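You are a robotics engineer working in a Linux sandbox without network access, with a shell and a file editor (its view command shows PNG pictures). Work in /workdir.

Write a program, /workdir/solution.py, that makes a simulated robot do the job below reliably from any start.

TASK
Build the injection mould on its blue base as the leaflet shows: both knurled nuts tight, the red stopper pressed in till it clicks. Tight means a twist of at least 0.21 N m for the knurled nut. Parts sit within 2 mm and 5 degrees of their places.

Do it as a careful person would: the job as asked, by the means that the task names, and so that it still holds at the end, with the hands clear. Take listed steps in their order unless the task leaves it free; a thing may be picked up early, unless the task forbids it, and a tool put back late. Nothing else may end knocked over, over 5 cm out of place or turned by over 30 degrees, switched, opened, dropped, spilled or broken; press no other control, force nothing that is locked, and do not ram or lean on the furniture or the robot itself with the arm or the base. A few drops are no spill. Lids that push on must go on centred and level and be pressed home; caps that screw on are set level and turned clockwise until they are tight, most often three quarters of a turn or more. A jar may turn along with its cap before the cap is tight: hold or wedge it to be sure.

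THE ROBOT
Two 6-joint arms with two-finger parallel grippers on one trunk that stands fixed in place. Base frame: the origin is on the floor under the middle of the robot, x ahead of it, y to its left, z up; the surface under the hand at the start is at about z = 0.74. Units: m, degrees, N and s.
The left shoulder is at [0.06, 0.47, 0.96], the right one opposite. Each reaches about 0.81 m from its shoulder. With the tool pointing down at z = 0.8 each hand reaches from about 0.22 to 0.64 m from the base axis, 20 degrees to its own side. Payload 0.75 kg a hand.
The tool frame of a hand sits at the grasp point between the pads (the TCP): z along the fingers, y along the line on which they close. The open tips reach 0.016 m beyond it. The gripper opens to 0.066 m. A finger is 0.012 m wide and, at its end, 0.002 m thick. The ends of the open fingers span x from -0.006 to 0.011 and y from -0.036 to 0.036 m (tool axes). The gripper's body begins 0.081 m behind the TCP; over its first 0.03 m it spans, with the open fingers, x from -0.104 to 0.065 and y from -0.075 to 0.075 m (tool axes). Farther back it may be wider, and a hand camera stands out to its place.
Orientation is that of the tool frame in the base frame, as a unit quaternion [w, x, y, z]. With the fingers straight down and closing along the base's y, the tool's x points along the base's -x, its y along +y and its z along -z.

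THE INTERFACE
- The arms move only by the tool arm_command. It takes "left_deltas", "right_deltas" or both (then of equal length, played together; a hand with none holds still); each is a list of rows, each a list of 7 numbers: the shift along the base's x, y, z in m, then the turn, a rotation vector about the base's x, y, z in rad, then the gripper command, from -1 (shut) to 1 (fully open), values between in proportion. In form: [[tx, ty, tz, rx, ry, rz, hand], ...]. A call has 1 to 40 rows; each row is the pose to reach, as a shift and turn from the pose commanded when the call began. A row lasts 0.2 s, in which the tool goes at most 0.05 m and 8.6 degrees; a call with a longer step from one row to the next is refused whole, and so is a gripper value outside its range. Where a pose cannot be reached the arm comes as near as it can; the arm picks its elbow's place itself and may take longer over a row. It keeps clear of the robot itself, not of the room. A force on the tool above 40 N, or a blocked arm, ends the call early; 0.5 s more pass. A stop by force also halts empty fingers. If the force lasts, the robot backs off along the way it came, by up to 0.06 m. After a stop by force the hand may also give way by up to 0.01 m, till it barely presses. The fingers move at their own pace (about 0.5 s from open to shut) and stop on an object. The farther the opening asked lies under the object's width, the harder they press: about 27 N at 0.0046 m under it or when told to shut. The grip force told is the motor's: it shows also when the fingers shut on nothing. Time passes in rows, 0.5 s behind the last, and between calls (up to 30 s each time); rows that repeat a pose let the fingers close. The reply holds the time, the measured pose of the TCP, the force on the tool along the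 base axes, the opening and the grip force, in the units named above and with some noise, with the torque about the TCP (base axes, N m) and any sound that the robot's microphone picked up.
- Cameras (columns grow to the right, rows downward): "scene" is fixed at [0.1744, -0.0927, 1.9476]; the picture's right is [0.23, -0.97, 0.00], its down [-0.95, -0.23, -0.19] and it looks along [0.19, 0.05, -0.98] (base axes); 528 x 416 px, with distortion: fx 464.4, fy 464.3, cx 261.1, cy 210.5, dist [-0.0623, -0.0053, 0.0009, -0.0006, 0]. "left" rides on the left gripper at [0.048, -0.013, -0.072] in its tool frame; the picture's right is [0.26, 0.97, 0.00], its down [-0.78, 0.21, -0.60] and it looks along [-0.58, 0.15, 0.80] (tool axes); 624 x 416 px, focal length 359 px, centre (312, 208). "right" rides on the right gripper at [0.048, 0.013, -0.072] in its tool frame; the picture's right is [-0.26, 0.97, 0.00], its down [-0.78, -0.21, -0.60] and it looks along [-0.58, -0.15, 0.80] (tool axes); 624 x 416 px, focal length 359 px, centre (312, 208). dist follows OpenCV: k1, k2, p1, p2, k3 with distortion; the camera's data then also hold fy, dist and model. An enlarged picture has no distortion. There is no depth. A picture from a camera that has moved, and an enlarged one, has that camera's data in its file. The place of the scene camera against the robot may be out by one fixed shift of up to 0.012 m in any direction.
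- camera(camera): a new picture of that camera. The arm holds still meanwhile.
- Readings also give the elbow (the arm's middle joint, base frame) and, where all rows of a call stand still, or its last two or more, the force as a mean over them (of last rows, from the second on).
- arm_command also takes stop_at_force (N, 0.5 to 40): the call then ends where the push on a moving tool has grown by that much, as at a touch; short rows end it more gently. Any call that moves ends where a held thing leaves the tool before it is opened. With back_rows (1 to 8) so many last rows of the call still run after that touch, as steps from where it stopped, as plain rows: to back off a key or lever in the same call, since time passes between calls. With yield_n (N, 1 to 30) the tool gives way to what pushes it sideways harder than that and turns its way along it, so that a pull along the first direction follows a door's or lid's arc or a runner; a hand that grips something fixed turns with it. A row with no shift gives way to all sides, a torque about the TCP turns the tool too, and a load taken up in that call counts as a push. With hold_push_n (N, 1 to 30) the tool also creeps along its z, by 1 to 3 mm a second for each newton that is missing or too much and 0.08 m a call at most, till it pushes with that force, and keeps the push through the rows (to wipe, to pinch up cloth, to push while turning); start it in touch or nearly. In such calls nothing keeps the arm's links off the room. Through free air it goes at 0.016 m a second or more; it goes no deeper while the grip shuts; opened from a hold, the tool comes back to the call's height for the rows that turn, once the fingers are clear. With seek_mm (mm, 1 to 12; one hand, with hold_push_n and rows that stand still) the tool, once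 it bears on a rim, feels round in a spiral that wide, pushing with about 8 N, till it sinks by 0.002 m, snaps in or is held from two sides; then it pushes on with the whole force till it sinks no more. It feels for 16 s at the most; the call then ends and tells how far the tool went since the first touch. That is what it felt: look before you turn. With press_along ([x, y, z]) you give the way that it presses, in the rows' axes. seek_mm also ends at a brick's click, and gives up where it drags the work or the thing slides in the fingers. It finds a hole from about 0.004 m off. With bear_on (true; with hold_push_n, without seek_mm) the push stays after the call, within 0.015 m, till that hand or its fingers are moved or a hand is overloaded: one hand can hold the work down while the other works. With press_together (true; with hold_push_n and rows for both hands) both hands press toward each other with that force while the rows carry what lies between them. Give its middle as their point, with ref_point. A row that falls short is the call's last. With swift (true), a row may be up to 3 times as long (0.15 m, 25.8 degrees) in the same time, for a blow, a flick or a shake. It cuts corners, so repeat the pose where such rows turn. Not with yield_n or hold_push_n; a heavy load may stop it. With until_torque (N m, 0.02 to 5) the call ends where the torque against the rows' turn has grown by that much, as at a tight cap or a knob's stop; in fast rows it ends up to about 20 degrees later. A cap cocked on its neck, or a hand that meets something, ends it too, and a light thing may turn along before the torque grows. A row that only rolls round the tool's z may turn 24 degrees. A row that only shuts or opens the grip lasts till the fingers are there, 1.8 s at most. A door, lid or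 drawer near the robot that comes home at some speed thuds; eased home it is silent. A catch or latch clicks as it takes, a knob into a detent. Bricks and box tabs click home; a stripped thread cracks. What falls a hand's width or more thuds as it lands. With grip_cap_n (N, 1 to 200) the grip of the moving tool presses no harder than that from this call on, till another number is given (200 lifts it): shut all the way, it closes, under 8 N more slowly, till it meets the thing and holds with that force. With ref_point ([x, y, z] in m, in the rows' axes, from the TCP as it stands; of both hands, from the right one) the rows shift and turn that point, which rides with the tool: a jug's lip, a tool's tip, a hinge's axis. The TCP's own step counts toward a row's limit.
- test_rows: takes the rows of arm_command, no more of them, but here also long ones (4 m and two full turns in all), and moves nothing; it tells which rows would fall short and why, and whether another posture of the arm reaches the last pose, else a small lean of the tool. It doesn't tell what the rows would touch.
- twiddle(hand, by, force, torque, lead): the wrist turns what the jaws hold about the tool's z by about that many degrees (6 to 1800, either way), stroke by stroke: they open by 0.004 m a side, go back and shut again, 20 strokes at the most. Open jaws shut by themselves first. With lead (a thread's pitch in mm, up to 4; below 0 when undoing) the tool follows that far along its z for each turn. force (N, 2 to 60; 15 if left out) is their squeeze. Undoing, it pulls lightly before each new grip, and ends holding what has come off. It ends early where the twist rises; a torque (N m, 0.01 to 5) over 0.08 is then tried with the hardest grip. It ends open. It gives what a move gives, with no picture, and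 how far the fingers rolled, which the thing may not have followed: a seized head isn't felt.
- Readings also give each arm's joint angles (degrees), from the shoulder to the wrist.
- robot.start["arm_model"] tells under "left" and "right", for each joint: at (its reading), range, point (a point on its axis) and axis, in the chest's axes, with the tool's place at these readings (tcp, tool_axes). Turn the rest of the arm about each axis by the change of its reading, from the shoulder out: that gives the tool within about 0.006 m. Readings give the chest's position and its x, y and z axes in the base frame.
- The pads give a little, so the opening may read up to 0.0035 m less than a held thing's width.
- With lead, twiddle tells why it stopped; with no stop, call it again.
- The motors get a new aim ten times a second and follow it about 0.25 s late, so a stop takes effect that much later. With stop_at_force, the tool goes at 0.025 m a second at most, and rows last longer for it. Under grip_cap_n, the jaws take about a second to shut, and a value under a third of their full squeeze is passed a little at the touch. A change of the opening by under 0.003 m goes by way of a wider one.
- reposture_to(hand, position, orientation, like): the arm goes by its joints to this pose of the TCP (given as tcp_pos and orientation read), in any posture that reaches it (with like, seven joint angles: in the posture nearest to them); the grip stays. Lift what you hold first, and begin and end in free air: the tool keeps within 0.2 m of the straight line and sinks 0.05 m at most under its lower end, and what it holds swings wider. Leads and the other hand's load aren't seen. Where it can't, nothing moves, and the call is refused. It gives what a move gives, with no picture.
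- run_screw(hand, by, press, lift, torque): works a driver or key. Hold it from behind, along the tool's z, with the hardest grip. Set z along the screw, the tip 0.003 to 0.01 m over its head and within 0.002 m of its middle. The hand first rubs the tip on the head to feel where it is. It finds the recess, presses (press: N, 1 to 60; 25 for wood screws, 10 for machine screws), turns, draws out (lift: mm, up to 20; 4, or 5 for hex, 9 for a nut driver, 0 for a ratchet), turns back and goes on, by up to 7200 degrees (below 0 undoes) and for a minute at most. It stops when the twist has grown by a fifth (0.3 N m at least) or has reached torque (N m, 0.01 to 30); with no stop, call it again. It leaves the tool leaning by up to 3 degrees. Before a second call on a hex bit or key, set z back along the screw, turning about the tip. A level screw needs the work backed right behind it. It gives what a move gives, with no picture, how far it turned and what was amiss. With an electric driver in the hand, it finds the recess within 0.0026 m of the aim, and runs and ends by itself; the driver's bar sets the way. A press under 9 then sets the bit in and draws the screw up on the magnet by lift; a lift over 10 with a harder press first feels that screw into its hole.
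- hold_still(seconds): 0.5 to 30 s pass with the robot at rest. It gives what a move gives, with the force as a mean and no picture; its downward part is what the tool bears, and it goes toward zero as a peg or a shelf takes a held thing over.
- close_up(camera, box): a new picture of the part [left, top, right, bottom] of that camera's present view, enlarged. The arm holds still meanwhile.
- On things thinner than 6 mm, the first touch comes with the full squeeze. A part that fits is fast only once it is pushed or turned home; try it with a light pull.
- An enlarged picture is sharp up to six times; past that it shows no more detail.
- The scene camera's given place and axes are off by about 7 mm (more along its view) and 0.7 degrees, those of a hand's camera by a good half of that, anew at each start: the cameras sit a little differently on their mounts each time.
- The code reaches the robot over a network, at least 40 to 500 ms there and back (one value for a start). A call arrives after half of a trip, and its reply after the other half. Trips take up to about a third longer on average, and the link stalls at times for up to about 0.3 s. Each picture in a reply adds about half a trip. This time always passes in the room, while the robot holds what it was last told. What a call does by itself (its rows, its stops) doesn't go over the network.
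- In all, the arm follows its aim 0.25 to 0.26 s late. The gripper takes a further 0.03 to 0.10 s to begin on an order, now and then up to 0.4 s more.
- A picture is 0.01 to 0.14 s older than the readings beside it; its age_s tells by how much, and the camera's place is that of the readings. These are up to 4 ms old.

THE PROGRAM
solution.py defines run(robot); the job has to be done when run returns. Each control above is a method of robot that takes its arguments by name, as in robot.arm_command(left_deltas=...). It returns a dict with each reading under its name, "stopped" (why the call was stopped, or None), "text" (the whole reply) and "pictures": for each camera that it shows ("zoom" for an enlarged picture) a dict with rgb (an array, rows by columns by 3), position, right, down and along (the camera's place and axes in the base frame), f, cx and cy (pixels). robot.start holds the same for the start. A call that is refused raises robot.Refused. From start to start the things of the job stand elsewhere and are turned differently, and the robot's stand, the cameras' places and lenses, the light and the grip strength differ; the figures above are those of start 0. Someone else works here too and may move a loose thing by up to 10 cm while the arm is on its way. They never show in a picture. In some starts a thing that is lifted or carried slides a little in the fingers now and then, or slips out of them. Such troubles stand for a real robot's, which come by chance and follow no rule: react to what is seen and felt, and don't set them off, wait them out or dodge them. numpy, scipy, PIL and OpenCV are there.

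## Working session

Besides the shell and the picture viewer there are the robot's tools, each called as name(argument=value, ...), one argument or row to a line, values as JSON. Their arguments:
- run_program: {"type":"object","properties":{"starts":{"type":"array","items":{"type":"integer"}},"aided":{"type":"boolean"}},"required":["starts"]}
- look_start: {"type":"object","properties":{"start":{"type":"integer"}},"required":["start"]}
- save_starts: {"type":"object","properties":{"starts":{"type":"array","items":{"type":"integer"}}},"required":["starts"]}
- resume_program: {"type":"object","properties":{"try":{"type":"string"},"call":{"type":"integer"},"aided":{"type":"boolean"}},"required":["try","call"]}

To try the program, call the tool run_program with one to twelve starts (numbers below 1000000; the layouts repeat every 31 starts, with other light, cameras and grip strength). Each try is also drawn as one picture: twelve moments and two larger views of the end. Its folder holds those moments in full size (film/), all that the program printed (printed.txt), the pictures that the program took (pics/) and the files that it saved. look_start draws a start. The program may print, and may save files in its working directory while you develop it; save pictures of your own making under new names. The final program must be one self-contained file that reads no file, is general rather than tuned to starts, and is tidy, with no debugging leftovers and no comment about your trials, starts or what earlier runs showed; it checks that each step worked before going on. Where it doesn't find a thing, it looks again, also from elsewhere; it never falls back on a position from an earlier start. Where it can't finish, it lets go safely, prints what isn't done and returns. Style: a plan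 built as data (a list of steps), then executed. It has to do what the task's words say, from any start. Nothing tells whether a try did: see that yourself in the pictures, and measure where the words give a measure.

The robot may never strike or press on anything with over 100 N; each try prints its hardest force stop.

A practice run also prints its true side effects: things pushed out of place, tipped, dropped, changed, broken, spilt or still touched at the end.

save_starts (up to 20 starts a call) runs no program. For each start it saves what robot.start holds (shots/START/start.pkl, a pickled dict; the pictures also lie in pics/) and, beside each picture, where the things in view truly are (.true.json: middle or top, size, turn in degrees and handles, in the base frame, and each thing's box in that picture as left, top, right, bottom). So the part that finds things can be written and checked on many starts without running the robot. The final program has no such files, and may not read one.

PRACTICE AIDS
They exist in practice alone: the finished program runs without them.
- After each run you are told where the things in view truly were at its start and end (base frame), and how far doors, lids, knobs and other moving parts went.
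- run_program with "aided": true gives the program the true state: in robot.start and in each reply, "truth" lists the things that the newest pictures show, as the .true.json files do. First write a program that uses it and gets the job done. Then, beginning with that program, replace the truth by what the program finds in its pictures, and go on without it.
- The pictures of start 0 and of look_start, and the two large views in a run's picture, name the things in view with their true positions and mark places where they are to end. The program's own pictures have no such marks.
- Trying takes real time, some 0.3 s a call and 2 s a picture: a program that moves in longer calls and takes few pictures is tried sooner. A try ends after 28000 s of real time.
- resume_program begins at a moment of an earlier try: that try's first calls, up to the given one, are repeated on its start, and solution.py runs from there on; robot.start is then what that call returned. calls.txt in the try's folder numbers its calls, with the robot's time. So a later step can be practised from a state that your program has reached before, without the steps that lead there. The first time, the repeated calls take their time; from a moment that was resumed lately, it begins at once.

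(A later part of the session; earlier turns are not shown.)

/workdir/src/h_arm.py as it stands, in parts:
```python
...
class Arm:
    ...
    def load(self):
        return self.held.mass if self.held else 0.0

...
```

```bash
cd /workdir && cat dev/resume.py dev/sub.py; echo ------; cat dev/tools.py; echo -----; cat dev/mock.py; ls dev runs
```

```text
"""resume.py RUN_START CALL -> /tmp/state.py : the last state noted at or before that call; Fitter(robot) then starts from it"""
import sys,pickle
log,notes=pickle.load(open('runs/'+sys.argv[1].replace('_','_start')+'/log.pkl','rb'))
c,p,t,kw=[n for n in notes if n[3].get('state') and n[0]<=int(sys.argv[2])][-1];print('state at call',c,t)
st={k:v for k,v in log[0][2].items() if k not in('truth','text')}
open('/tmp/state.py','w').write(f'''

_STATE={kw['state']!r}
_START={pickle.dumps(st)!r}
_init=Watcher.__init__
def _resumed(f,robot):
    import pickle
    now,S=robot.start,pickle.loads(_STATE);robot.start=pickle.loads(_START);K={{k.name:k for k in KINDS}}
    for p in robot.start['pictures'].values(): p['rgb']=np.zeros((416,624,3),np.uint8)
    _init(f,robot);f.arms=both_arms(robot)
    now=robot.hold_still(seconds=0.5)
    frame,hulls,rods,pins=S['bench'];f.scene=s=Scene(Bench(frame,Shape(hulls,rods),pins),S['leaflet'])
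    for a,(e,m,b,adrift,opening,aim,q,w) in zip(f.arms,S['arms']):
        a.linkage.errors,a.sight.mount,a.sight.backdrop,a.opening=e,m,(b,s.bench.trays),opening;a.read(now)
    s.base,s.placed=S['base'],S['placed']
    s.fitted=[k for n,x,*_ in S['fitted'] for k in _seats() if (k.kind.name,k.x)==(n,x)]
    s.loose,s.missing=([Part(K[n],*r) for n,*r in S[k]] for k in('loose','missing'))
Watcher.__init__=_resumed
''')
def sub(f,a,b):
    f=f if '/' in f else __import__('glob').glob('/workdir/src/'+f+'*')[0]
    s=open(f).read();assert s.count(a)==1,(f,a,s.count(a));open(f,'w').write(s.replace(a,b))
def between(f,a,b,new):
    f=f if '/' in f else __import__('glob').glob('/workdir/src/'+f+'*')[0]
    s=open(f).read();assert s.count(a)==1,(f,a,s.count(a));i=s.index(a);j=s.index(b,i+1) if b else len(s);open(f,'w').write(s[:i]+new+s[j:])
------
import glob,pickle,sys,json,time
def load(*names):
    g=sys.modules['__main__'].__dict__
    for f in sorted(glob.glob('/workdir/src/*.py')):
        if not names or f.split('/')[-1][0] in names: exec(compile(open(f).read(),f,'exec'),g)
    return g
import numpy as np,cv2
np.set_printoptions(suppress=True,linewidth=200,precision=3)
def draw(view,items,scale=1,im=None):
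    g=sys.modules['__main__'].__dict__
    if im is None: im=cv2.resize((255*(view.rgb/255.)**0.7).astype(np.uint8),None,fx=scale,fy=scale,interpolation=cv2.INTER_CUBIC)
    for k,(sh,T) in enumerate(items):
        t=g['Trace'](view,sh,T)
        for p in (t.pixels+0.5)*scale-0.5: cv2.circle(im,(int(p[0]*16),int(p[1]*16)),12,[(255,0,255),(0,255,255),(255,255,0)][k%3],-1,cv2.LINE_AA,4)
    return im
def show(ims,cols=3,scale=1,out='/tmp/m.png'):
    sys.path.insert(0,'/workdir');from mont import mont
    mont(ims,out,cols,scale)
def truth(s):
    return json.load(open(f'/workdir/shots/{s%31}/pics/000_scene.true.json'))['things']
def pic(run,n,dark=True):
    g=sys.modules['__main__'].__dict__
    f=glob.glob(f'/workdir/runs/{run}/pics/{n}*.png')[0]
    c=json.load(open(f[:-3]+'json'));c['rgb']=cv2.imread(f)[...,::-1];v=g['View'](c)
    if dark:
        m=(v.rgb.max(2)>42).astype(np.uint8);v.free=cv2.erode(m|cv2.morphologyEx(m,cv2.MORPH_CLOSE,np.ones((35,35),np.uint8)),np.ones((7,7),np.uint8))
    return v
def measure(build,par,obs,sig=1.5,reaches=(12,8,6,4,3,3,2),pri=(20,20,20,8,8,8)):
    """obs: list of [view,frame]; returns refined params"""
    from scipy.spatial import cKDTree
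    g=sys.modules['__main__'].__dict__
    names=list(par);x0=np.array([par[k] for k in names],float);x=x0.copy();n=len(x);P=g['stiffness'](*pri)
    for reach in reaches:
      for wd in (0.7,0.45):
        sh=build(**dict(zip(names,x)));shs=[build(**dict(zip(names,x+0.01*np.eye(n)[k]))) for k in range(n)]
        N=n+6*len(obs);H=np.zeros((N,N));b=np.zeros(N);H[:n,:n]=np.eye(n)/sig**2;b[:n]=(x0-x)/sig**2;sc=[]
        for i,(v,T) in enumerate(obs):
            t=g['Trace'](v,sh,T,getattr(v,'screens',()));t.search(reach);w,tr=t.misses(T,reach*wd);J=np.zeros((len(w),N));J[:,n+6*i:n+6*i+6]=t.slopes(T)
            eye=g['carry'](g['inv'](T),v.eye)
            for k,s2 in enumerate(shs):
                o=s2.outline(eye,v.focal*1e-3>2.8*np.linalg.norm(eye))[:,:3];d,j=cKDTree(o).query(t.local);ok=d<5e-5
                J[:,k]=ok*((v.pixels(g['carry'](T,o[j]))-t.pixels)*t.across).sum(1)/0.01
            W=J.T*tr*t.weight/(reach*wd*.8)**2;H+=W@J;b+=W@w;H[n+6*i:n+6*i+6,n+6*i:n+6*i+6]+=P;sc.append((t.misses(T,2)[1]*t.weight).sum()/t.weight.sum())
        d=np.linalg.solve(H,b);x+=d[:n]
        for i,o in enumerate(obs): o[1]=g['nudge'](o[1],d[n+6*i:n+6*i+6])
    sd=np.sqrt(np.diag(np.linalg.inv(H)))[:n]
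    print(' '.join(f'{k}={a:.2f}({s:.2f})' for k,a,s in zip(names,x,sd)),'score',np.round(np.mean(sc),3),len(sc))
    return build(**dict(zip(names,x)))
import os
if os.path.exists('/tmp/m.png'): os.remove('/tmp/m.png')
def runlog(d):
    """[(call, kwargs, reply)], notes; reply pictures carry 'file'"""
    if not d.startswith('/'): d='/workdir/runs/'+d
    log,notes=pickle.load(open(d+'/log.pkl','rb'))
    files=sorted([f for f in glob.glob(d+'/pics/*.png') if not f.split('/')[-1].startswith('000_')],key=lambda f:int(f.split('/')[-1].split('_')[0]));k=0
    for n,kw,r in log:
        if isinstance(r,str): continue
        for c,p in r['pictures'].items():
            if n=='start': p['file']=f'{d}/pics/000_{c}.png'
            else: p['file']=files[k] if k<len(files) else None;k+=1
    return log,notes
def rgb(p):
    return dict(p,rgb=cv2.imread(p['file'])[...,::-1])
def note(*a,**kw): print(*[np.round(x,2) if isinstance(x,(np.ndarray,float)) else x for x in a])
def survey(d,n=None):
    g=sys.modules['__main__'].__dict__
    log,_=runlog(d);S=[g['Sight'](log[0][2],h) for h in('left','right')]
    return S,[[g['Shot'](rgb(r['pictures'][h]),s.linkage.read(log[i-1][2],h),log[i-1][2][h+'_grip_width']) for i,(c,kw,r) in enumerate(log) if c=='camera' and kw['camera']==h][:n] for s,h in zip(S,('left','right'))],log
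def calibrated(s,run='010'):
    """bench, sights, views (frames refined on the trays), log; cached"""
    g=sys.modules['__main__'].__dict__
    S,shots,log=survey(f'{run}_start{s}');f=f'/workdir/runs/{run}_start{s}/cal.pkl'
    if not os.path.exists(f):
        b=g['calibrate'](S,shots);fr=[g['anchored'](v,b).frame for x,own in zip(S,shots) for v in map(x.view,own)]
        pickle.dump((b,[(x.linkage.errors,x.mount,x.backdrop) for x in S],fr),open(f,'wb'))
    b,c,fr=pickle.load(open(f,'rb'))
    for x,e in zip(S,c): x.linkage.errors,x.mount,x.backdrop=e
    V=[x.view(sh) for x,own in zip(S,shots) for sh in own]
    for v,F in zip(V,fr): v.frame=F
    return b,S,V,log
os.environ['OMP_NUM_THREADS']='1'
def truths(log,b=None,s=None):
    """all true things seen in a log; centres moved into the calibrated frame when b, s are given"""
    g=sys.modules['__main__'].__dict__;D=[]
    for n,kw,r in log:
        if isinstance(r,str): continue
        for t in r.get('truth') or []:
            if not any(d['name']==t['name'] and np.linalg.norm(np.subtract(d['centre'],t['centre']))<.004 for d in D): D.append(dict(t))
    for t in truth(s) if s is not None else []:
        if not any(d['name']==t['name'] and np.linalg.norm(np.subtract(d['centre'],t['centre']))<.004 for d in D): D.append(dict(t))
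    if b is not None:
        for t in D: t['c']=g['carry'](b.frame,np.array(t['centre'])-offset(s)*(1 if s%31 else .5)-[.485,-.025,.74])
    return D
def offset(s):
    p=[t['centre'] for t in truth(s) if t['name']=='ejector pin'];c=[t['centre'] for t in truth(s) if t['name']=='core plate'][0]
    y=max(q[1] for q in p)
    if len(p)==1 and y-c[1]<0.115: y+=0.06
    return np.array([p[0][0]-0.46,y-0.345,0])
def scene_of(s):
    g=sys.modules['__main__'].__dict__;run='010' if s<12 else '011'
    b,S,V,log=calibrated(s,run)
    class R: start=log[0][2]
    A=[g['Arm'](R,h) for h in('left','right')]
    for a,x in zip(A,S): a.sight,a.linkage=x,x.linkage;a.q=a.aim=a.angles(a.rest)
    sc=g['Scene'](b,g['find_leaflet'](V,b.frame));K={k.name:k for k in g['KINDS']}
    for n,f,m in pickle.load(open(f'/workdir/runs/{run}_start{s}/found.pkl','rb')):
        if n=='mould base': sc.base=K[n].resting(g['rot']([0,0,g['heading'](f[:3,0])]),np.r_[f[:2,3],.74])
        else: sc.loose.append(g['Part'](K[n],f))
    sc.loose+=[g['Part'](g['PIN'],g['PIN'].resting(np.eye(3),p)) for p in b.pins]
    return A,sc
def plot(sets,title='',xl=None,yl=None,size=(400,300)):
    """sets: list of (x,y) arrays -> image"""
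    im=np.full((size[1],size[0],3),255,np.uint8);A=np.hstack([np.array(s) for s in sets])
    xl=xl or (A[0].min(),A[0].max());yl=yl or (A[1].min(),A[1].max())
    P=lambda x,y:(int(30+(x-xl[0])/(xl[1]-xl[0])*(size[0]-40)),int(size[1]-15-(y-yl[0])/(yl[1]-yl[0])*(size[1]-30)))
    for x in np.linspace(*xl,5): cv2.line(im,P(x,yl[0]),P(x,yl[1]),(210,)*3);cv2.putText(im,'%.3g'%x,(P(x,0)[0]-14,size[1]-3),0,.35,(0,0,0))
    for y in np.linspace(*yl,5): cv2.line(im,P(xl[0],y),P(xl[1],y),(210,)*3);cv2.putText(im,'%.2g'%y,(0,P(0,y)[1]),0,.35,(0,0,0))
    for k,s in enumerate(sets):
        for x,y in zip(*s): cv2.circle(im,P(np.clip(x,*xl),np.clip(y,*yl)),2,[(220,0,0),(0,150,0),(0,0,230),(230,150,0),(0,0,0),(200,0,200)][k%6],-1)
    cv2.putText(im,title,(40,11),0,.42,(0,0,0));return im
def noted(run,word=''):
    """(text, view, items) of noted pictures; view.screens = the held part"""
    g=sys.modules['__main__'].__dict__;K={k.name:k for k in g['KINDS']}
    log,notes=runlog(run);st=pickle.loads([kw['state'] for c,p,t,kw in notes if kw.get('state')][0])
    P=[];last=log[0][2]
    for c,kw,r in log[1:]:
        if isinstance(r,str): continue
        if 'time_s' in r: last=r
        for p in r['pictures'].values(): P.append((p,kw['camera'],last[kw['camera']+'_grip_width'],last[kw['camera']+'_grasp_force']))
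    out=[];held=None
    for c,p,t,kw in notes:
        if 'view' not in kw: continue
        if t.split()[0]=='grip': held=(K[kw['items'][0][0]].shape,g['inv'](kw['view'])@kw['items'][0][1])
        if t.strip().startswith(word):
            pic,h,w,gf=P[p-1];a=st['arms'][h=='right'];tr=g['Shape']();tr.hulls,tr.rods=st['bench'][1:3]
            v=g['View'](rgb(pic),kw['view'],g['finger_solids'](w),a[1],(a[2],tr));v.no=p;v.run=run
            v.screens=[(held[0],kw['view']@held[1])] if gf>5 and held and t.split()[0]!='grip' else []
            out.append((t.strip(),v,kw['items']))
    return out
def topmap(sc,marks=(),k=900):
    g=sys.modules['__main__'].__dict__;im=np.full((int(.62*k),int(1.3*k),3),230,np.uint8)
    P=lambda p:np.c_[(.68-np.atleast_2d(p)[:,1])*k,(.84-np.atleast_2d(p)[:,0])*k]
    C=dict(blue=(40,70,200),red=(220,30,30),orange=(240,140,0),yellow=(210,190,0),green=(0,110,0),black=(30,30,30),steel=(130,130,140))
    cv2.polylines(im,[P(g['carry'](sc.bench.frame,[(.45,-.495,0),(-.209,-.495,0),(-.209,.488,0),(.02,.72,0)])).astype(int)],False,(0,0,0))
    for sh,f,c in [(sc.bench.trays.blocks(),np.eye(4),(150,200,160))]+[(*x,(255,255,255)) for x in sc.fixtures]+[(kd.shape,f,C[kd.paint]) for kd,f in sc.parts()]:
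        for s in sh.solids(): g['fill'](im,P(g['carry'](f,s)),c)
    for m in marks: cv2.circle(im,tuple(P(m)[0].astype(int)),3,(255,0,255),-1)
    return im
def replay(run):
    """dict pic number -> view (from readings), log, notes"""
    g=sys.modules['__main__'].__dict__;log,notes=runlog(run);st=pickle.loads([kw['state'] for c,p,t,kw in notes if kw.get('state')][0])
    s0=st.get('start') or log[0][2];S={h:g['Sight'](s0,h) for h in('left','right')};tr=g['Shape'](*st['bench'][1:3])
    for h,a in zip(S,st['arms']): S[h].linkage.errors,S[h].mount,S[h].backdrop=a[0],a[1],(a[2],tr)
    V={};last=log[0][2]
    for k,(c,kw,r) in enumerate(log[1:],1):
        if isinstance(r,str): continue
        if 'time_s' in r: last=r
        for p in r['pictures'].values():
            h=kw['camera'];V[len(V)+1]=lambda p=p,h=h,last=last,load=0:S[h].view(g['Shot'](rgb(p),S[h].linkage.read(last,h),last[h+'_grip_width']),load)
    return V,log,notes
-----
"""mock.py [-f RATE] S.. : whole plan against a kinematic fake robot; vision gives back what is expected, failing at RATE"""
import sys;sys.path.insert(0,'dev')
from tools import *
import traceback,random
load()
args=sys.argv[1:];RATE=0
if args[0]=='-f': RATE=float(args[1]);args=args[2:]
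V=len(args)==1
_n=note
def note(*a,**k):
    if V and 'follow' not in a[0]: _n('%.0f'%R.t,*a)
    if a[0]=='STEP': R.steps.append(a[1])
_dump=lambda f:0
@functools.lru_cache(None)
def fpts(w):
    rows=np.transpose([np.interp(np.arange(16,-54,-3),FINGER[::-1,0],c[::-1]) for c in FINGER.T]);rows[:,3]=np.maximum(rows[:,3],3);rows[:,4]=np.maximum(rows[:,4],3)
    return np.vstack([finger_section(r,w,s) for r in rows for s in(-1,1)])*MM
class Fake:
    class Refused(Exception): pass
    def __init__(s,start):
        s.start=dict(start,pictures={c:rgb(p) for c,p in start['pictures'].items()});s.t=0;s.pics=0;s.shut={};s.steps=[];s.hits={}
    def bind(s,f):
        s.f=f;s.A={a.hand:a for a in f.arms};s.q={h:a.q for h,a in s.A.items()};s.cmd={h:a.linkage.tool(a.q) for h,a in s.A.items()};s.w={h:OPEN for h in s.A};s.g={h:0 for h in s.A}
    def reply(s,stopped=None,text=''):
        r=dict(time_s=s.t,stopped=stopped,text=text,pictures={})
        for h,a in s.A.items():
            T=a.linkage.tool(s.q[h]);sd=a.linkage.side
            r.update({h+'_tcp_pos':T[:3,3],h+'_orientation':np.roll(Rotation.from_matrix(T[:3,:3]).as_quat(),1),h+'_joint angles':np.insert(s.q[h]*[sd,1,1,sd,1,sd]/DEG,2,0),h+'_grip_width':s.w[h],h+'_grasp_force':0,h+'_ft_force':[0,0,0],h+'_moment':[0,0,.4]})
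        return r
    def go(s,h,T):
        a=s.A[h];L=a.linkage;aim=L.angles(T);aim[5]=s.q[h][5]+wrap(aim[5]-s.q[h][5])
        if norm(gap(L.tool(aim),T))>.003: s.hit('unreach',norm(gap(L.tool(aim),T))/MM)
        over=np.maximum(L.limits[:,0]-aim,aim-L.limits[:,1])
        if over.max()>0: s.hit('limit%d'%over.argmax(),over.max()/DEG)
        tq=L.torques(aim,a.load)-Arm.BORNE*L.torques(aim);eq=aim+tq/Arm.SPRINGS;fr=Arm.FRICTION+Arm.BINDING*abs(tq)
        s.q[h]=np.clip(s.q[h],eq-fr,eq+fr);s.cmd[h]=T
    def hit(s,what,v):
        k=(len(s.steps),s.steps[-1][:24],what,sys._getframe(6).f_code.co_name,sys._getframe(7).f_code.co_name);s.hits[k]=max(s.hits.get(k,0),round(float(v),1))
    def arm_command(s,**kw):
        rel=s.f.scene.relief()
        for h,a in s.A.items():
            rows=kw.get(h+'_deltas')
            if rows is None: continue
            rows=np.array(rows);assert 1<=len(rows)<=40 and np.isfinite(rows).all() and abs(rows[:,6]).max()<=1,rows
            T0=s.cmd[h]
            for row in rows:
                T=nudge(T0,row[:6]);d=gap(T,s.cmd[h])
                if norm(d[:3])>.05 or norm(d[3:])>(8.6 if row[:3].any() else 24)*DEG: s.hit('REFUSED %.0f mm'%(norm(d[:3])/MM),norm(d[3:])/DEG)
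                s.go(h,T);want=(row[6]+1)/2*OPEN
                if want>.001 and s.shut.get(h): s.g[h]=0
                s.shut[h]=want<.001
                s.w[h]=want if want>.001 else s.g[h];tool=a.sight.tool(s.q[h],a.load)
                for nm,P in (('body',body_points(a.linkage.side)),('finger',fpts(round(s.w[h],3)))):
                    c=rel.clearance(tool,P,0)
                    if c<-.004 and not any(x.name in('tow','grasp_pillar','drag_plate') or x.name=='draw_base' and 'arm.' in x.line for x in traceback.extract_stack()): s.hit(nm,-c/MM)
            n=len(rows)
        s.t+=.2*n+.9
        for h,a in s.A.items():
            if a.held and s.g[h] and random.random()<RATE/6: s.g[h]=s.w[h]=0;s.lastseen(a.held);s.cmd[h]=a.linkage.tool(s.q[h]);return s.reply('held thing left the tool')
        if 'until_torque' in kw and random.random()<.2:
            for h,a in s.A.items():
                if h+'_deltas' in kw: s.q[h][5]-=.3;s.cmd[h]=a.linkage.tool(s.q[h])
            return s.reply('torque')
        return s.reply(text='heard: snap')
    def lastseen(s,kind): pass
    def reposture_to(s,hand,position,orientation,like):
        s.go(hand,pose(Rotation.from_quat(np.roll(orientation,-1)).as_matrix(),position));s.t+=2;return s.reply()
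    def twiddle(s,hand,**kw):
        s.t+=30;s.w[hand]=.036;s.g[hand]=0;a=s.A[hand];s.go(hand,shift(Z*(TABLE+.131-a.tool[2,3]))@s.cmd[hand]);return s.reply('the twist rose','the twist rose')
    def hold_still(s,seconds): s.t+=seconds;return s.reply()
    def camera(s,camera): s.pics+=1;s.t+=.5;return dict(pictures={camera:s.start['pictures'][camera]})
    def close_up(s,camera,box):
        assert 0<=box[0]<box[2]<=624 and 0<=box[1]<box[3]<=416 or s.start['pictures'][camera]['rgb'].shape[1]!=624,box
        s.pics+=1;s.t+=.5;return dict(pictures={'zoom':s.start['pictures'][camera]})
_fit=fit
def fake_fit(shape,start,views,prior,expected=None,screens=(),reaches=()):
    Trace(views[0],shape,start,screens)
    if not hasattr(views[0],'ok'): views[0].ok=random.random()>=RATE
    return Fit(start if expected is None else expected,.7*views[0].ok,100,np.eye(6))
overlap=lambda *a:1
_pick=Handler.pick
def pick(self,part,move):
    R.g[move.arm.hand]=move.girth;R.home.setdefault(part.kind,[]).append(part.frame);_pick(self,part,move)
Handler.pick=pick
_gp=Handler.grasp_pillar
def gp(self,arm,site): R.g[arm.hand]=PILLAR;return _gp(self,arm,site)
Handler.grasp_pillar=gp
_lose=Scene.lose
def lose(self,part):
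    f=part.frame
    if part.kind is not BASE and not poised(part.kind,f,self.relief(part)) and norm(gap(f,self.base)[:2])>.07 and part.kind in R.home: f=R.home[part.kind][-1]
    R.lost.append((part.kind,f));_lose(self,part)
Scene.lose=lose
def find(self,kinds):
    out=[x for x in R.lost if x[0] in kinds and random.random()>3*RATE][:1];R.lost=[x for x in R.lost if not any(x is o for o in out)];return [(*x,.7) for x in out]
Search.find=find
for s in map(int,args):
    random.seed(s);fit=_fit;run_='010' if s<12 else '011';b,S,Vw,log=calibrated(s,run_);R=Fake(log[0][2]);R.lost=[];R.home={}
    leaf=find_leaflet(Vw,b.frame);fit=fake_fit
    def take_stock(f):
        f.arms=both_arms(R)
        for a,x in zip(f.arms,S): a.sight,a.linkage=x,x.linkage;a.q=a.aim=a.angles(a.rest);a.adrift=False
        f.scene=sc=Scene(b,leaf);K={k.name:k for k in KINDS};R.bind(f)
        for n,fr,m in pickle.load(open(f'/workdir/runs/{run_}_start{s}/found.pkl','rb')):
            sc.missing.remove([p for p in sc.missing if p.kind.name==n][0])
            if n=='mould base': sc.base=fr
            else: sc.loose.append(Part(K[n],fr))
    PLAN[0]=PLAN[0]._replace(act=take_stock);t0=time.time()
    if os.environ.get('NONUT'): PLAN=[p._replace(act=functools.partial(Fitter.put_in,**p.act.keywords)) if p.words[:5] in('screw','press') else p for p in PLAN]
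    print('=== start',s)
    try: run(R)
    except Exception: traceback.print_exc()
    print('sim %.0f s, %d pics, cpu %.0f'%(R.t,R.pics,time.time()-t0),{k[:28]:v for k,v in Counter(R.steps).items() if v>1},flush=True)
    for k,v in R.hits.items(): print('   ',k,v)
    if os.environ.get('POST'): exec(open(os.environ['POST']).read())
dev:
bias.py
findtest.py
kin0.py
lay.py
mk.sh
mock.py
moves.py
n.sh
plantest.py
rec.py
resume.py
sub.py
tools.py
trays.py
v.py
vis0.py
x0.py
x1.py
x2.py
x3.py
x4.py
x5.py
x6.py
x7.py
x8.py

runs:
003_start0
004_start0
005_start0
005_start4
005_start8
006_start0
007_start12
008_start0
008_start1
008_start17
009_start1
010_start0
010_start1
010_start10
010_start11
010_start2
010_start3
010_start4
010_start5
010_start6
010_start7
010_start8
010_start9
011_start12
011_start13
011_start14
011_start15
011_start16
011_start17
011_start18
011_start19
011_start20
011_start21
011_start22
011_start23
012_start1
013_start1
014_start14
014_start22
015_start1
015_start12
015_start14
015_start22
016_start14
016_start22
016_start3
016_start9
017_start1
017_start12
017_start14
017_start22
018_start14
019_start14
020_start14
```

```bash
cd /workdir && cat dev/x8.py; ls runs/020*; cat runs/020*/notes.txt | cut -c1-200 | head -150
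```

```text
def run(robot):
    f=Fitter(robot);arm=f.arms[1];out=[];seat=[s for s in _seats() if s.kind is NUT][0]
    arm.opening=0;arm.set_jaws(.038);arm.rise(.03);arm.roll(0,22*DEG);f.sight_mould(arm)
    mid=f.scene.target(seat)[:3,3]
    def centre(x,z):
        T=pose(hand_turn(heading(-arm.tool[:3,0])),mid+(z+16)*MM*Z)@shift(-x*MM*X);arm.settle(T,.7*MM);out.append(str((gap(arm.tool,T)[:3]@T[:3,:3]/MM).round(1)))
    def roll(a,pace=3,**kw):
        s=arm.roll(a*DEG,pace*DEG,**kw);o=carry(inv(arm.tool),mid)/MM
        out.append('%.0f/%.1f %.2f w%.1f x%.0f%s%s'%(arm.q[5]/DEG,(arm.aim-arm.q)[5]/DEG,arm.reply['right_moment'][2],arm.width*1e3,o[0],' STOP'*s,arm.reply.get('heard','')));return s
    def say(t): print(t,'|'.join(out));out.clear()
    def regrip(a,x,z=-4): arm.set_jaws(.038);arm.moor();arm.roll(a*DEG,22*DEG);centre(x,z);arm.set_jaws(0)
    def undo():
        regrip(0,2.5)
        for a in [-1,-2,-3,-4,-6,-9,-12,-16,-20,-25,-30,-40]: roll(a)
        roll(-150,20);say('undo')
    regrip(-160,1);roll(30,23);regrip(-30,2.5)
    for a in range(-10,110,4):
        if roll(a,4) or arm.width<.024 or arm.reply['right_moment'][2]>.9: break
    say('tighten');undo()
    regrip(-160,1);t=arm.reply['time_s'];roll(160,23,until_torque=.1);out.append('t %.1f'%(arm.reply['time_s']-t));say('fast');undo()
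calls.txt
film
film.png
log.pkl
notes.txt
pics
printed.txt
solution.py
 311.6 c3 p0     follow right 5 miss [ 3.1  4.7 19.8] [-0.02 -1.11 -1.79 -0.01  0.74 -0.3 ] F [0.3, 0.0, -2.9] w 37.9 
 314.9 c5 p0     roll 0 at -0.9 [0.04, -0.01, 0.02] [-1.3, -2.4, -1.3] w 37.9 [345.55 -11.17 925.61] None 
 314.9 c6 p1   mould 0.56 73.56 [-1.3   0.07  0.94  0.03  0.05  0.57]
 317.7 c7 p1     roll -160 at -159.1 [0.05, 0.0, -0.05] [1.6, 1.0, 0.1] w 37.9 [346.95  -9.37 926.64] None 
 320.4 c8 p1     follow right 9 miss [-0.6 -0.4  0.1] [ 0.02 -0.18  0.31  0.02 -0.14 -0.09] F [0.4, 1.0, 1.5] w 37.9 
 321.8 c9 p1     follow right 2 miss [-0.4 -0.7 -0.8] [-0.03  0.07  0.04  0.07  0.16 -0.03] F [-2.4, -4.2, -0.3] w 37.9 
 323.2 c10 p1     follow right 2 miss [ 0.3 -0.2 -0.3] [ 0.02  0.04 -0.01 -0.16  0.    0.04] F [1.2, 3.1, -2.3] w 37.9 
 323.2 c10 p1    settled 1.09 [ 0.34 -0.24 -0.35  0.14 -0.15  0.07]
 326.9 c12 p1     roll 29 at 29.0 [-0.17, -0.04, 0.09] [3.5, 5.1, -2.1] w 26.9 [342.76 -14.1  868.06] None 
 329.5 c14 p1     roll -29 at -29.6 [0.05, 0.0, -0.05] [2.5, 4.0, -1.2] w 37.9 [342.04 -13.99 869.85] None 
 331.1 c15 p1     follow right 3 miss [-0.  -0.5  0. ] [-0.04 -0.07  0.12  0.04 -0.01 -0.1 ] F [-3.3, -6.1, 0.0] w 37.9 
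 331.1 c15 p1    settled 1.00 [-0.01 -0.51  0.02  0.03  0.14  0.2 ]
 333.9 c17 p1     roll -10 at -10.3 [0.02, 0.34, 0.08] [-1.8, -5.1, 0.8] w 25.9 [343.31 -11.47 868.71] None 
 334.9 c18 p1     roll -6 at -6.6 [0.12, 0.01, 0.1] [-2.9, -7.4, -1.0] w 25.9 [343.67 -11.38 868.83] None 
 336.1 c19 p1     roll -2 at -2.6 [0.08, 0.22, 0.07] [-1.4, -4.8, 0.4] w 25.9 [343.84 -11.52 868.81] None 
 337.2 c20 p1     roll 2 at 1.7 [-0.13, 0.21, 0.08] [0.2, -2.3, 2.7] w 25.9 [344.08 -11.64 868.73] None 
 338.4 c21 p1     roll 6 at 5.5 [0.14, 0.25, 0.05] [-0.5, -4.5, 2.5] w 25.9 [344.   -11.8  868.79] None 
 339.3 c22 p1     roll 10 at 9.2 [-0.12, 0.25, 0.1] [1.4, -0.7, 4.3] w 25.9 [344.2  -11.87 868.81] None 
 340.5 c23 p1     roll 14 at 13.3 [-0.16, 0.28, 0.08] [0.4, -1.8, 4.9] w 25.9 [344.41 -12.   868.77] None 
 341.4 c24 p1     roll 18 at 17.4 [-0.05, 0.23, 0.08] [0.2, -2.3, 3.9] w 25.9 [344.49 -12.08 868.68] None 
 342.4 c25 p1     roll 22 at 21.3 [-0.01, 0.19, 0.14] [0.6, -3.8, 3.3] w 25.9 [344.81 -12.42 868.62] None 
 343.5 c26 p1     roll 26 at 25.2 [-0.11, 0.23, 0.24] [2.6, -0.2, 6.6] w 25.9 [344.98 -12.61 868.57] None 
 344.5 c27 p1     roll 29 at 29.1 [-0.01, 0.11, 0.26] [-0.2, -4.5, 3.6] w 25.9 [345.15 -12.72 868.56] None 
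 345.6 c28 p1     roll 34 at 33.2 [-0.06, 0.16, 0.32] [1.0, -2.6, 4.9] w 25.9 [345.27 -12.85 868.56] None 
 346.6 c29 p1     roll 38 at 37.2 [-0.05, 0.14, 0.36] [1.5, -2.8, 4.1] w 25.9 [345.35 -12.8  868.47] None 
 347.5 c30 p1     roll 42 at 40.9 [0.03, 0.08, 0.37] [-1.2, -6.4, 1.8] w 25.9 [345.46 -12.93 868.48] None 
 348.5 c31 p1     roll 46 at 44.8 [0.11, 0.08, 0.38] [-1.5, -5.9, 1.8] w 25.9 [345.52 -13.2  868.39] None 
 349.4 c32 p1     roll 50 at 48.7 [-0.07, 0.16, 0.55] [2.2, -1.6, 2.4] w 26.2 [346.1  -13.58 868.38] None 
 350.4 c33 p1     roll 54 at 52.7 [0.12, -0.01, 0.51] [-3.7, -9.2, -0.4] w 26.4 [345.64 -13.97 868.55] None 
 351.6 c34 p1     roll 58 at 57.1 [-0.05, 0.12, 0.46] [1.4, -3.9, 2.5] w 26.9 [346.42 -14.11 868.51] None 
 352.5 c35 p1     roll 62 at 60.9 [-0.15, 0.05, 0.44] [0.5, -4.1, 4.3] w 26.9 [347.22 -14.26 868.59] None 
 353.8 c36 p1     roll 66 at 65.2 [0.05, 0.08, 0.32] [-1.6, -6.4, 3.6] w 26.9 [347.79 -14.7  868.65] None 
 354.7 c37 p1     roll 70 at 69.0 [0.08, 0.01, 0.28] [-2.7, -10.6, 0.6] w 26.9 [348.11 -15.07 868.7 ] None 
 355.9 c38 p1     roll 74 at 73.2 [-0.11, -0.01, 0.14] [1.5, -3.6, 4.9] w 26.4 [349.11 -15.92 868.59] None 
 356.8 c39 p1     roll 78 at 77.1 [-0.01, -0.04, 0.22] [-0.4, -6.6, 6.2] w 25.9 [349.61 -16.61 868.51] None 
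 358.0 c40 p1     roll 82 at 80.8 [0.02, 0.0, 0.34] [1.4, -5.5, 6.9] w 25.9 [350.11 -17.2  868.51] None 
 359.1 c41 p1     roll 86 at 84.7 [0.1, 0.0, 0.49] [0.9, -8.2, 4.4] w 25.9 [349.94 -17.66 868.4 ] None 
 360.1 c42 p1     roll 90 at 88.5 [0.1, -0.03, 0.53] [-1.8, -11.4, 2.6] w 25.9 [350.19 -18.4  868.31] None 
 361.2 c43 p1     roll 94 at 92.8 [0.16, -0.02, 0.47] [-3.4, -12.9, 1.8] w 26.2 [350.73 -19.19 868.24] None 
 362.2 c44 p1     roll 98 at 97.1 [0.08, 0.06, 0.27] [-1.7, -12.2, 7.5] w 25.7 [351.07 -20.53 868.32] None 
 363.3 c45 p1     roll 102 at 101.2 [0.07, -0.02, 0.35] [-2.1, -12.2, 7.7] w 25.0 [351.24 -21.89 868.13] None 
 364.3 c46 p1     roll 106 at 104.8 [0.11, -0.06, 0.42] [-2.7, -13.2, 7.7] w 24.7 [351.26 -22.95 868.11] None 
 367.2 c48 p1     roll 0 at 0.7 [0.04, -0.05, -0.07] [-2.3, -5.5, -0.1] w 38.6 [341.51 -10.49 868.62] None 
 368.6 c49 p1     follow right 2 miss [-0.   0.1  0.1] [ 0.07  0.02 -0.05 -0.18  0.05 -0.13] F [0.0, 1.1, -0.7] w 38.6 
 368.6 c49 p1    settled 1.00 [-0.02  0.05  0.01 -0.23 -0.18  0.25]
 371.1 c51 p1     roll -1 at 0.1 [-0.12, -0.01, -0.41] [-1.0, 1.0, 0.6] w 26.6 [343.84 -11.6  868.84] None 
 372.0 c52 p1     roll -2 at -0.7 [-0.1, -0.08, -0.39] [-1.4, 0.4, 0.4] w 26.6 [343.87 -11.54 868.81] None 
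 373.0 c53 p1     roll -3 at -1.6 [-0.09, -0.09, -0.39] [-1.3, -0.2, -0.3] w 26.6 [343.88 -11.54 868.81] None 
 373.9 c54 p1     roll -4 at -2.9 [-0.11, -0.1, -0.39] [-1.4, 0.7, 1.2] w 26.6 [343.75 -11.51 868.8 ] None 
 374.9 c55 p1     roll -6 at -4.8 [-0.12, -0.02, -0.37] [-0.5, 2.4, 1.2] w 26.6 [343.75 -11.49 868.81] None 
 375.8 c56 p1     roll -9 at -7.9 [-0.08, -0.04, -0.32] [-0.4, 3.6, 1.3] w 26.6 [343.49 -11.55 868.89] None 
 377.0 c57 p1     roll -12 at -11.0 [-0.08, -0.1, -0.35] [0.6, 2.9, 0.4] w 26.6 [343.46 -11.41 868.87] None 
 378.1 c58 p1     roll -16 at -15.3 [-0.02, -0.19, -0.22] [-3.6, -1.2, 1.0] w 26.6 [343.27 -11.32 868.86] None 
 379.3 c59 p1     roll -20 at -19.1 [0.08, -0.25, -0.22] [-2.9, -1.1, -0.2] w 26.6 [343.06 -11.32 868.9 ] None 
 380.5 c60 p1     roll -25 at -24.4 [-0.02, -0.16, -0.13] [-2.3, 0.9, 1.1] w 26.6 [342.82 -11.21 868.9 ] None 
 381.6 c61 p1     roll -29 at -29.4 [0.09, -0.17, -0.09] [-3.7, -0.5, 0.1] w 26.6 [342.61 -11.17 868.89] None 
 383.2 c62 p1     roll -40 at -39.5 [0.11, -0.25, -0.09] [-4.7, -2.2, -0.4] w 26.6 [341.87 -11.06 868.75] None 
 385.1 c63 p1     roll -150 at -149.1 [-0.01, -0.07, -0.1] [-3.9, -4.3, 7.5] w 25.9 [341.86 -13.96 868.88] None 
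 387.3 c65 p1     roll -160 at -159.6 [0.04, -0.05, -0.07] [-0.7, -0.1, -1.0] w 37.9 [344.75 -11.12 868.89] None 
 388.9 c66 p1     follow right 3 miss [ 0.3  0.3 -0.7] [-0.03  0.1  -0.05  0.05 -0.09 -0.02] F [4.8, 7.6, 0.3] w 37.9 
 388.9 c66 p1    settled 1.00 [ 0.29  0.29 -0.7   0.09  0.07 -0.08]
 393.5 c68 p1     roll 160 at -7.8 [-0.12, -0.01, -0.21] [1.7, 1.9, 4.1] w 25.9 [341.48 -16.22 867.85] stopped in row 8 (right hand): the torque grew by the amount asked; the commanded pose is now the
 397.2 c71 p1     roll 0 at -0.5 [-0.02, 0.03, 0.01] [2.0, 3.5, -0.1] w 37.9 [342.39 -14.89 867.64] None 
 398.8 c72 p1     follow right 3 miss [-0.3  0.1  0.2] [ 0.03 -0.01 -0.02  0.01  0.05  0.32] F [-4.4, -6.7, -0.8] w 37.9 
 398.8 c72 p1    settled 1.00 [-0.33  0.13  0.23  0.08  0.15 -0.32]
 400.9 c74 p1     roll -1 at -0.5 [-0.04, -0.01, -0.14] [-2.6, -4.6, 2.9] w 26.4 [344.1  -11.17 868.96] None 
 401.8 c75 p1     roll -2 at -1.6 [-0.08, 0.09, -0.1] [-2.2, -3.6, 2.2] w 26.4 [344.11 -10.95 868.94] None 
 402.8 c76 p1     roll -3 at -3.0 [-0.13, 0.09, 0.02] [1.6, 0.8, 4.4] w 26.2 [344.23 -10.65 868.93] None 
 403.7 c77 p1     roll -4 at -3.7 [-0.14, 0.11, 0.01] [0.2, 1.7, 4.4] w 26.2 [344.25 -10.45 868.82] None 
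 404.7 c78 p1     roll -6 at -5.3 [-0.04, -0.05, -0.19] [-2.8, -3.6, -0.3] w 25.9 [344.15 -10.32 868.84] None 
 405.6 c79 p1     roll -9 at -8.3 [0.09, -0.07, -0.18] [-3.7, -5.8, 1.0] w 25.9 [344.07 -10.16 868.85] None 
 406.9 c80 p1     roll -12 at -11.5 [-0.16, 0.13, -0.14] [-0.3, 1.0, 5.1] w 25.9 [343.83  -9.94 868.86] None 
 408.0 c81 p1     roll -16 at -15.4 [0.04, 0.15, -0.15] [-1.3, -0.3, 6.5] w 25.9 [343.83  -9.77 868.96] None 
 409.2 c82 p1     roll -20 at -19.2 [0.04, 0.12, -0.12] [-0.5, 0.5, 3.7] w 25.9 [343.52  -9.82 868.93] None 
 410.4 c83 p1     roll -25 at -24.3 [0.08, 0.14, -0.12] [-0.6, -0.9, 5.2] w 25.9 [343.07  -9.57 868.96] None 
 411.5 c84 p1     roll -29 at -29.4 [0.02, 0.04, -0.09] [-1.4, -0.6, 5.6] w 25.9 [342.65  -9.5  868.98] None 
 413.2 c85 p1     roll -40 at -39.5 [0.01, -0.14, -0.12] [-2.3, -2.3, 7.2] w 25.9 [341.79  -9.68 868.94] None 
 415.1 c86 p1     roll -150 at -149.1 [-0.06, -0.08, -0.12] [-7.8, -14.5, 11.2] w 25.9 [339.01 -15.64 869.09] None 
 415.1 c86 p1 real 185 s cpu 0 s
```

```bash
cd /workdir && for d in runs/01[2-7]*; do echo $d $(grep -m1 gripped $d/notes.txt | cut -c1-90); done; grep -n "roll\|STEP screw" runs/017_start12/notes.txt | sed -n '1,200p' | grep -v route | cut -c1-150 | sed -n '1,60p'
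```

```text
runs/012_start1
runs/013_start1
runs/014_start14 104.3 c45 p19 gripped spacer block 25.20 of 26.00 33.10
runs/014_start22 103.9 c45 p19 gripped spacer block 55.80 of 56.00 27.20
runs/015_start1 97.6 c45 p19 gripped ejector plate 49.70 of 50.00 22.00
runs/015_start12 91.2 c45 p19 gripped ejector plate 49.60 of 50.00 31.60
runs/015_start14 102.9 c45 p19 gripped spacer block 25.20 of 26.00 33.10
runs/015_start22 102.8 c45 p19 gripped spacer block 55.80 of 56.00 27.10
runs/016_start14 106.4 c45 p19 gripped spacer block 25.20 of 26.00 33.40
runs/016_start22 106.7 c45 p19 gripped spacer block 55.80 of 55.90 26.40
runs/016_start3 99.2 c47 p20 gripped dust stopper 14.50 of 15.60 32.90
runs/016_start9 166.1 c70 p25 gripped spacer block 25.40 of 26.00 32.80
runs/017_start1 105.6 c45 p19 gripped ejector plate 49.70 of 49.90 21.90
runs/017_start12 96.2 c45 p19 gripped ejector plate 49.60 of 49.90 31.60
runs/017_start14 111.4 c45 p19 gripped spacer block 25.20 of 26.00 32.60
runs/017_start22 110.5 c45 p19 gripped spacer block 55.80 of 55.90 27.20
647: 877.6 c478 p122 STEP screw the first knurled nut tight 1
660: 902.8 c491 p125 STEP screw the first knurled nut tight 2
674: 924.8 c503 p128 STEP screw the first knurled nut tight 3
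693: 953.1 c518 p131     roll -160 at -159.5 [0.03, -0.05, -0.05] [1.2, 0.0, -0.8] w 37.4 [350.39 -51.44 873.92] None 
694: 962.8 c520 p131     roll 160 at 159.2 [-0.09, 0.25, 0.04] [3.2, 0.9, 1.1] w 25.9 [351.24 -52.31 873.  ] None 
697: 968.5 c523 p131     roll -160 at -159.2 [-0.02, -0.06, -0.06] [0.2, -1.2, -0.6] w 37.8 [350.1  -51.99 873.24] None 
698: 978.6 c525 p131     roll 160 at 159.3 [-0.04, 0.11, 0.09] [-0.6, -1.7, -0.6] w 25.9 [351.05 -53.31 872.07] None 
701: 984.3 c528 p131     roll -160 at -159.7 [-0.02, 0.02, -0.05] [-0.4, -1.1, 1.2] w 37.8 [349.87 -52.29 872.35] None 
702: 992.8 c530 p131     roll 160 at 159.5 [-0.1, -0.03, 0.04] [1.1, 0.4, 0.0] w 26.2 [351.23 -52.53 871.35] None 
706:1000.0 c534 p131     roll -160 at -159.2 [0.0, 0.01, -0.03] [0.8, 1.4, -0.6] w 38.1 [350.97 -52.43 871.69] None 
707:1011.3 c536 p131     roll 160 at 159.3 [-0.05, -0.09, 0.08] [1.3, 1.1, -0.4] w 26.6 [351.38 -52.58 870.42] None 
711:1018.1 c540 p131     roll -160 at -159.3 [0.0, -0.04, -0.02] [-1.2, -1.6, -0.6] w 37.8 [349.97 -51.27 871.77] None 
712:1027.8 c542 p131     roll 160 at 159.1 [-0.17, -0.21, 0.14] [1.9, 0.8, 0.8] w 26.9 [351.27 -51.98 870.76] None 
715:1033.7 c545 p131     roll -160 at -159.0 [-0.03, 0.06, -0.09] [-0.9, -2.4, -0.8] w 37.8 [351.04 -51.25 875.72] None 
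716:1044.2 c547 p131     roll 160 at 159.5 [-0.04, 0.02, 0.06] [0.4, -1.0, 0.3] w 26.9 [351.52 -51.54 874.37] None 
719:1050.0 c550 p131     roll -160 at -159.7 [0.0, -0.01, -0.06] [-0.3, -0.1, -1.0] w 37.8 [350.02 -52.5  874.5 ] None 
720:1059.6 c552 p131     roll 160 at 101.8 [0.2, -0.11, -0.26] [-0.8, -0.1, 0.0] w 25.9 [350.85 -51.79 874.02] stopped in row 28 (right hand): the tor
721:1064.2 c553 p131     roll 160 at 116.7 [0.04, 0.01, -0.13] [-0.4, -0.8, -0.8] w 25.9 [350.93 -51.88 874.02] stopped in row 9 (right hand): the tor
722:1065.4 c554 p131     roll 119 at 117.7 [0.02, 0.12, 0.4] [-0.2, -0.3, 0.2] w 25.9 [350.88 -51.84 874.02] None 
723:1066.1 c555 p131     roll 117 at 117.7 [0.01, 0.06, -0.09] [-0.9, -0.1, 0.1] w 25.9 [350.81 -51.84 874.02] None 
727:1069.6 c559 p132 STEP screw the second knurled nut tight 1
732:1075.4 c561 p133 STEP screw the second knurled nut tight 2
737:1077.9 c563 p134 STEP screw the second knurled nut tight 3
742:1081.6 c565 p135 STEP screw the second knurled nut tight 4
747:1084.5 c567 p136 STEP screw the second knurled nut tight 5
760:1105.8 c579 p139 STEP screw the second knurled nut tight 6
765:1115.5 c582 p140 STEP screw the second knurled nut tight 7
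770:1118.1 c584 p141 STEP screw the second knurled nut tight 8
775:1121.0 c586 p142 STEP screw the second knurled nut tight 9
780:1124.2 c588 p143 STEP screw the second knurled nut tight 10
794:1146.1 c600 p146 STEP screw the second knurled nut tight 11
804:1171.9 c610 p150 STEP screw the second knurled nut tight 12
818:1193.8 c622 p153 STEP screw the second knurled nut tight 13
845:1227.0 c643 p158     roll -160 at -158.5 [0.04, 0.03, -0.04] [-1.4, 1.6, -0.1] w 37.8 [358.95  61.99 872.92] None 
846:1236.8 c645 p158     roll 160 at 160.3 [0.08, -0.22, 0.07] [-2.5, 2.2, -0.3] w 25.9 [360.01  62.61 871.75] None 
852:1246.3 c651 p158     roll -160 at -158.6 [-0.04, -0.04, -0.03] [-1.1, 1.0, -1.5] w 37.8 [357.    63.8  875.51] None 
853:1257.2 c653 p158     roll 160 at 160.6 [-0.07, -0.13, 0.11] [0.2, 0.8, -0.9] w 25.9 [358.38  63.68 874.88] None 
858:1266.1 c658 p158     roll -160 at -158.8 [-0.08, 0.0, -0.05] [-1.7, 2.2, -0.9] w 38.1 [358.72  63.95 876.14] None 
859:1276.2 c660 p158     roll 160 at 159.9 [-0.04, 0.1, 0.07] [1.8, -1.8, -0.4] w 26.2 [358.56  63.63 875.06] None 
863:1283.3 c664 p158     roll -160 at -158.5 [0.04, 0.02, -0.06] [-0.5, -0.4, -2.0] w 38.4 [359.68  62.64 877.13] None 
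864:1292.6 c666 p158     roll 160 at 159.9 [0.12, 0.01, 0.06] [0.2, -0.8, -2.8] w 26.6 [359.89  62.74 876.09] None 
867:1298.2 c669 p158     roll -160 at -158.5 [0.09, -0.02, -0.04] [-1.4, 1.9, 0.4] w 37.8 [358.3   61.36 872.6 ] None 
868:1308.0 c671 p158     roll 160 at 160.0 [0.15, -0.15, 0.05] [-0.3, 0.5, -0.5] w 26.9 [360.    62.31 871.25] None 
875:1318.8 c678 p158     roll -160 at -158.8 [-0.03, -0.06, -0.04] [-1.0, 4.2, -1.0] w 38.1 [359.22  62.64 877.91] None 
876:1328.5 c680 p158     roll 160 at 160.0 [0.13, -0.14, 0.09] [-2.1, 1.4, 0.5] w 26.6 [359.67  62.8  877.23] None 
879:1334.7 c683 p158     roll -160 at -158.7 [0.01, 0.04, -0.02] [-1.5, 1.6, -0.2] w 37.8 [356.59  64.08 873.94] None 
880:1344.1 c685 p158     roll 160 at 98.5 [0.0, 0.15, -0.23] [-0.7, -0.3, -0.6] w 25.9 [356.97  61.3  873.02] stopped in row 28 (left hand): the torqu
881:1348.2 c686 p158     roll 160 at 112.3 [-0.24, 0.0, -0.13] [-1.4, 2.3, 0.5] w 25.9 [356.93  62.08 872.96] stopped in row 8 (left hand): the torque
882:1349.3 c687 p158     roll 114 at 113.4 [0.08, 0.04, 0.41] [0.5, -1.2, 1.7] w 25.9 [356.84  62.11 872.94] None 
883:1350.1 c688 p158     roll 113 at 113.5 [-0.23, 0.01, -0.02] [-0.7, 1.5, -0.8] w 25.9 [356.85  62.19 872.94] None 
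```

```bash
cd /workdir && python3 - <<'E'
import pickle,glob,re
for s in range(31):
    d=pickle.load(open(f'shots/{s}/start.pkl','rb'))
    if s==0: print(d.keys()); print(d['text'][:300])
    m=re.findall(r'about (\d+) N',d.get('text',''))
    print(s,m,end='; ')
E
```

```text
dict_keys(['stopped', 'text', 'time_s', 'left_tcp_pos', 'left_orientation', 'left_ft_force', 'left_moment', 'left_grip_width', 'left_grasp_force', 'left_joint angles', 'left_elbow', 'right_tcp_pos', 'right_orientation', 'right_ft_force', 'right_moment', 'right_grip_width', 'right_grasp_force', 'right_joint angles', 'right_elbow', 'chest position', 'chest axes', 'pictures', 'arm_model'])
time_s: 0.0
left_tcp_pos: [0.346, 0.0709, 1.0136]
left_orientation: [-0.006, 0.002, 1.0, 0.01]
left_ft_force: [0.1, -0.9, 0.1]
left_moment: [0.04, 0.01, 0.01]
left_grip_width: 0.0661
left_grasp_force: 0.1
left_joint angles: [54.4, 28.6, 0.0, 57.9, 0.0, 94.8, 54.1]
left_elbow: [0.174, 0.311, 1.1952]

0 []; 1 []; 2 []; 3 []; 4 []; 5 []; 6 []; 7 []; 8 []; 9 []; 10 []; 11 []; 12 []; 13 []; 14 []; 15 []; 16 []; 17 []; 18 []; 19 []; 20 []; 21 []; 22 []; 23 []; 24 []; 25 []; 26 []; 27 []; 28 []; 29 []; 30 []; 
```

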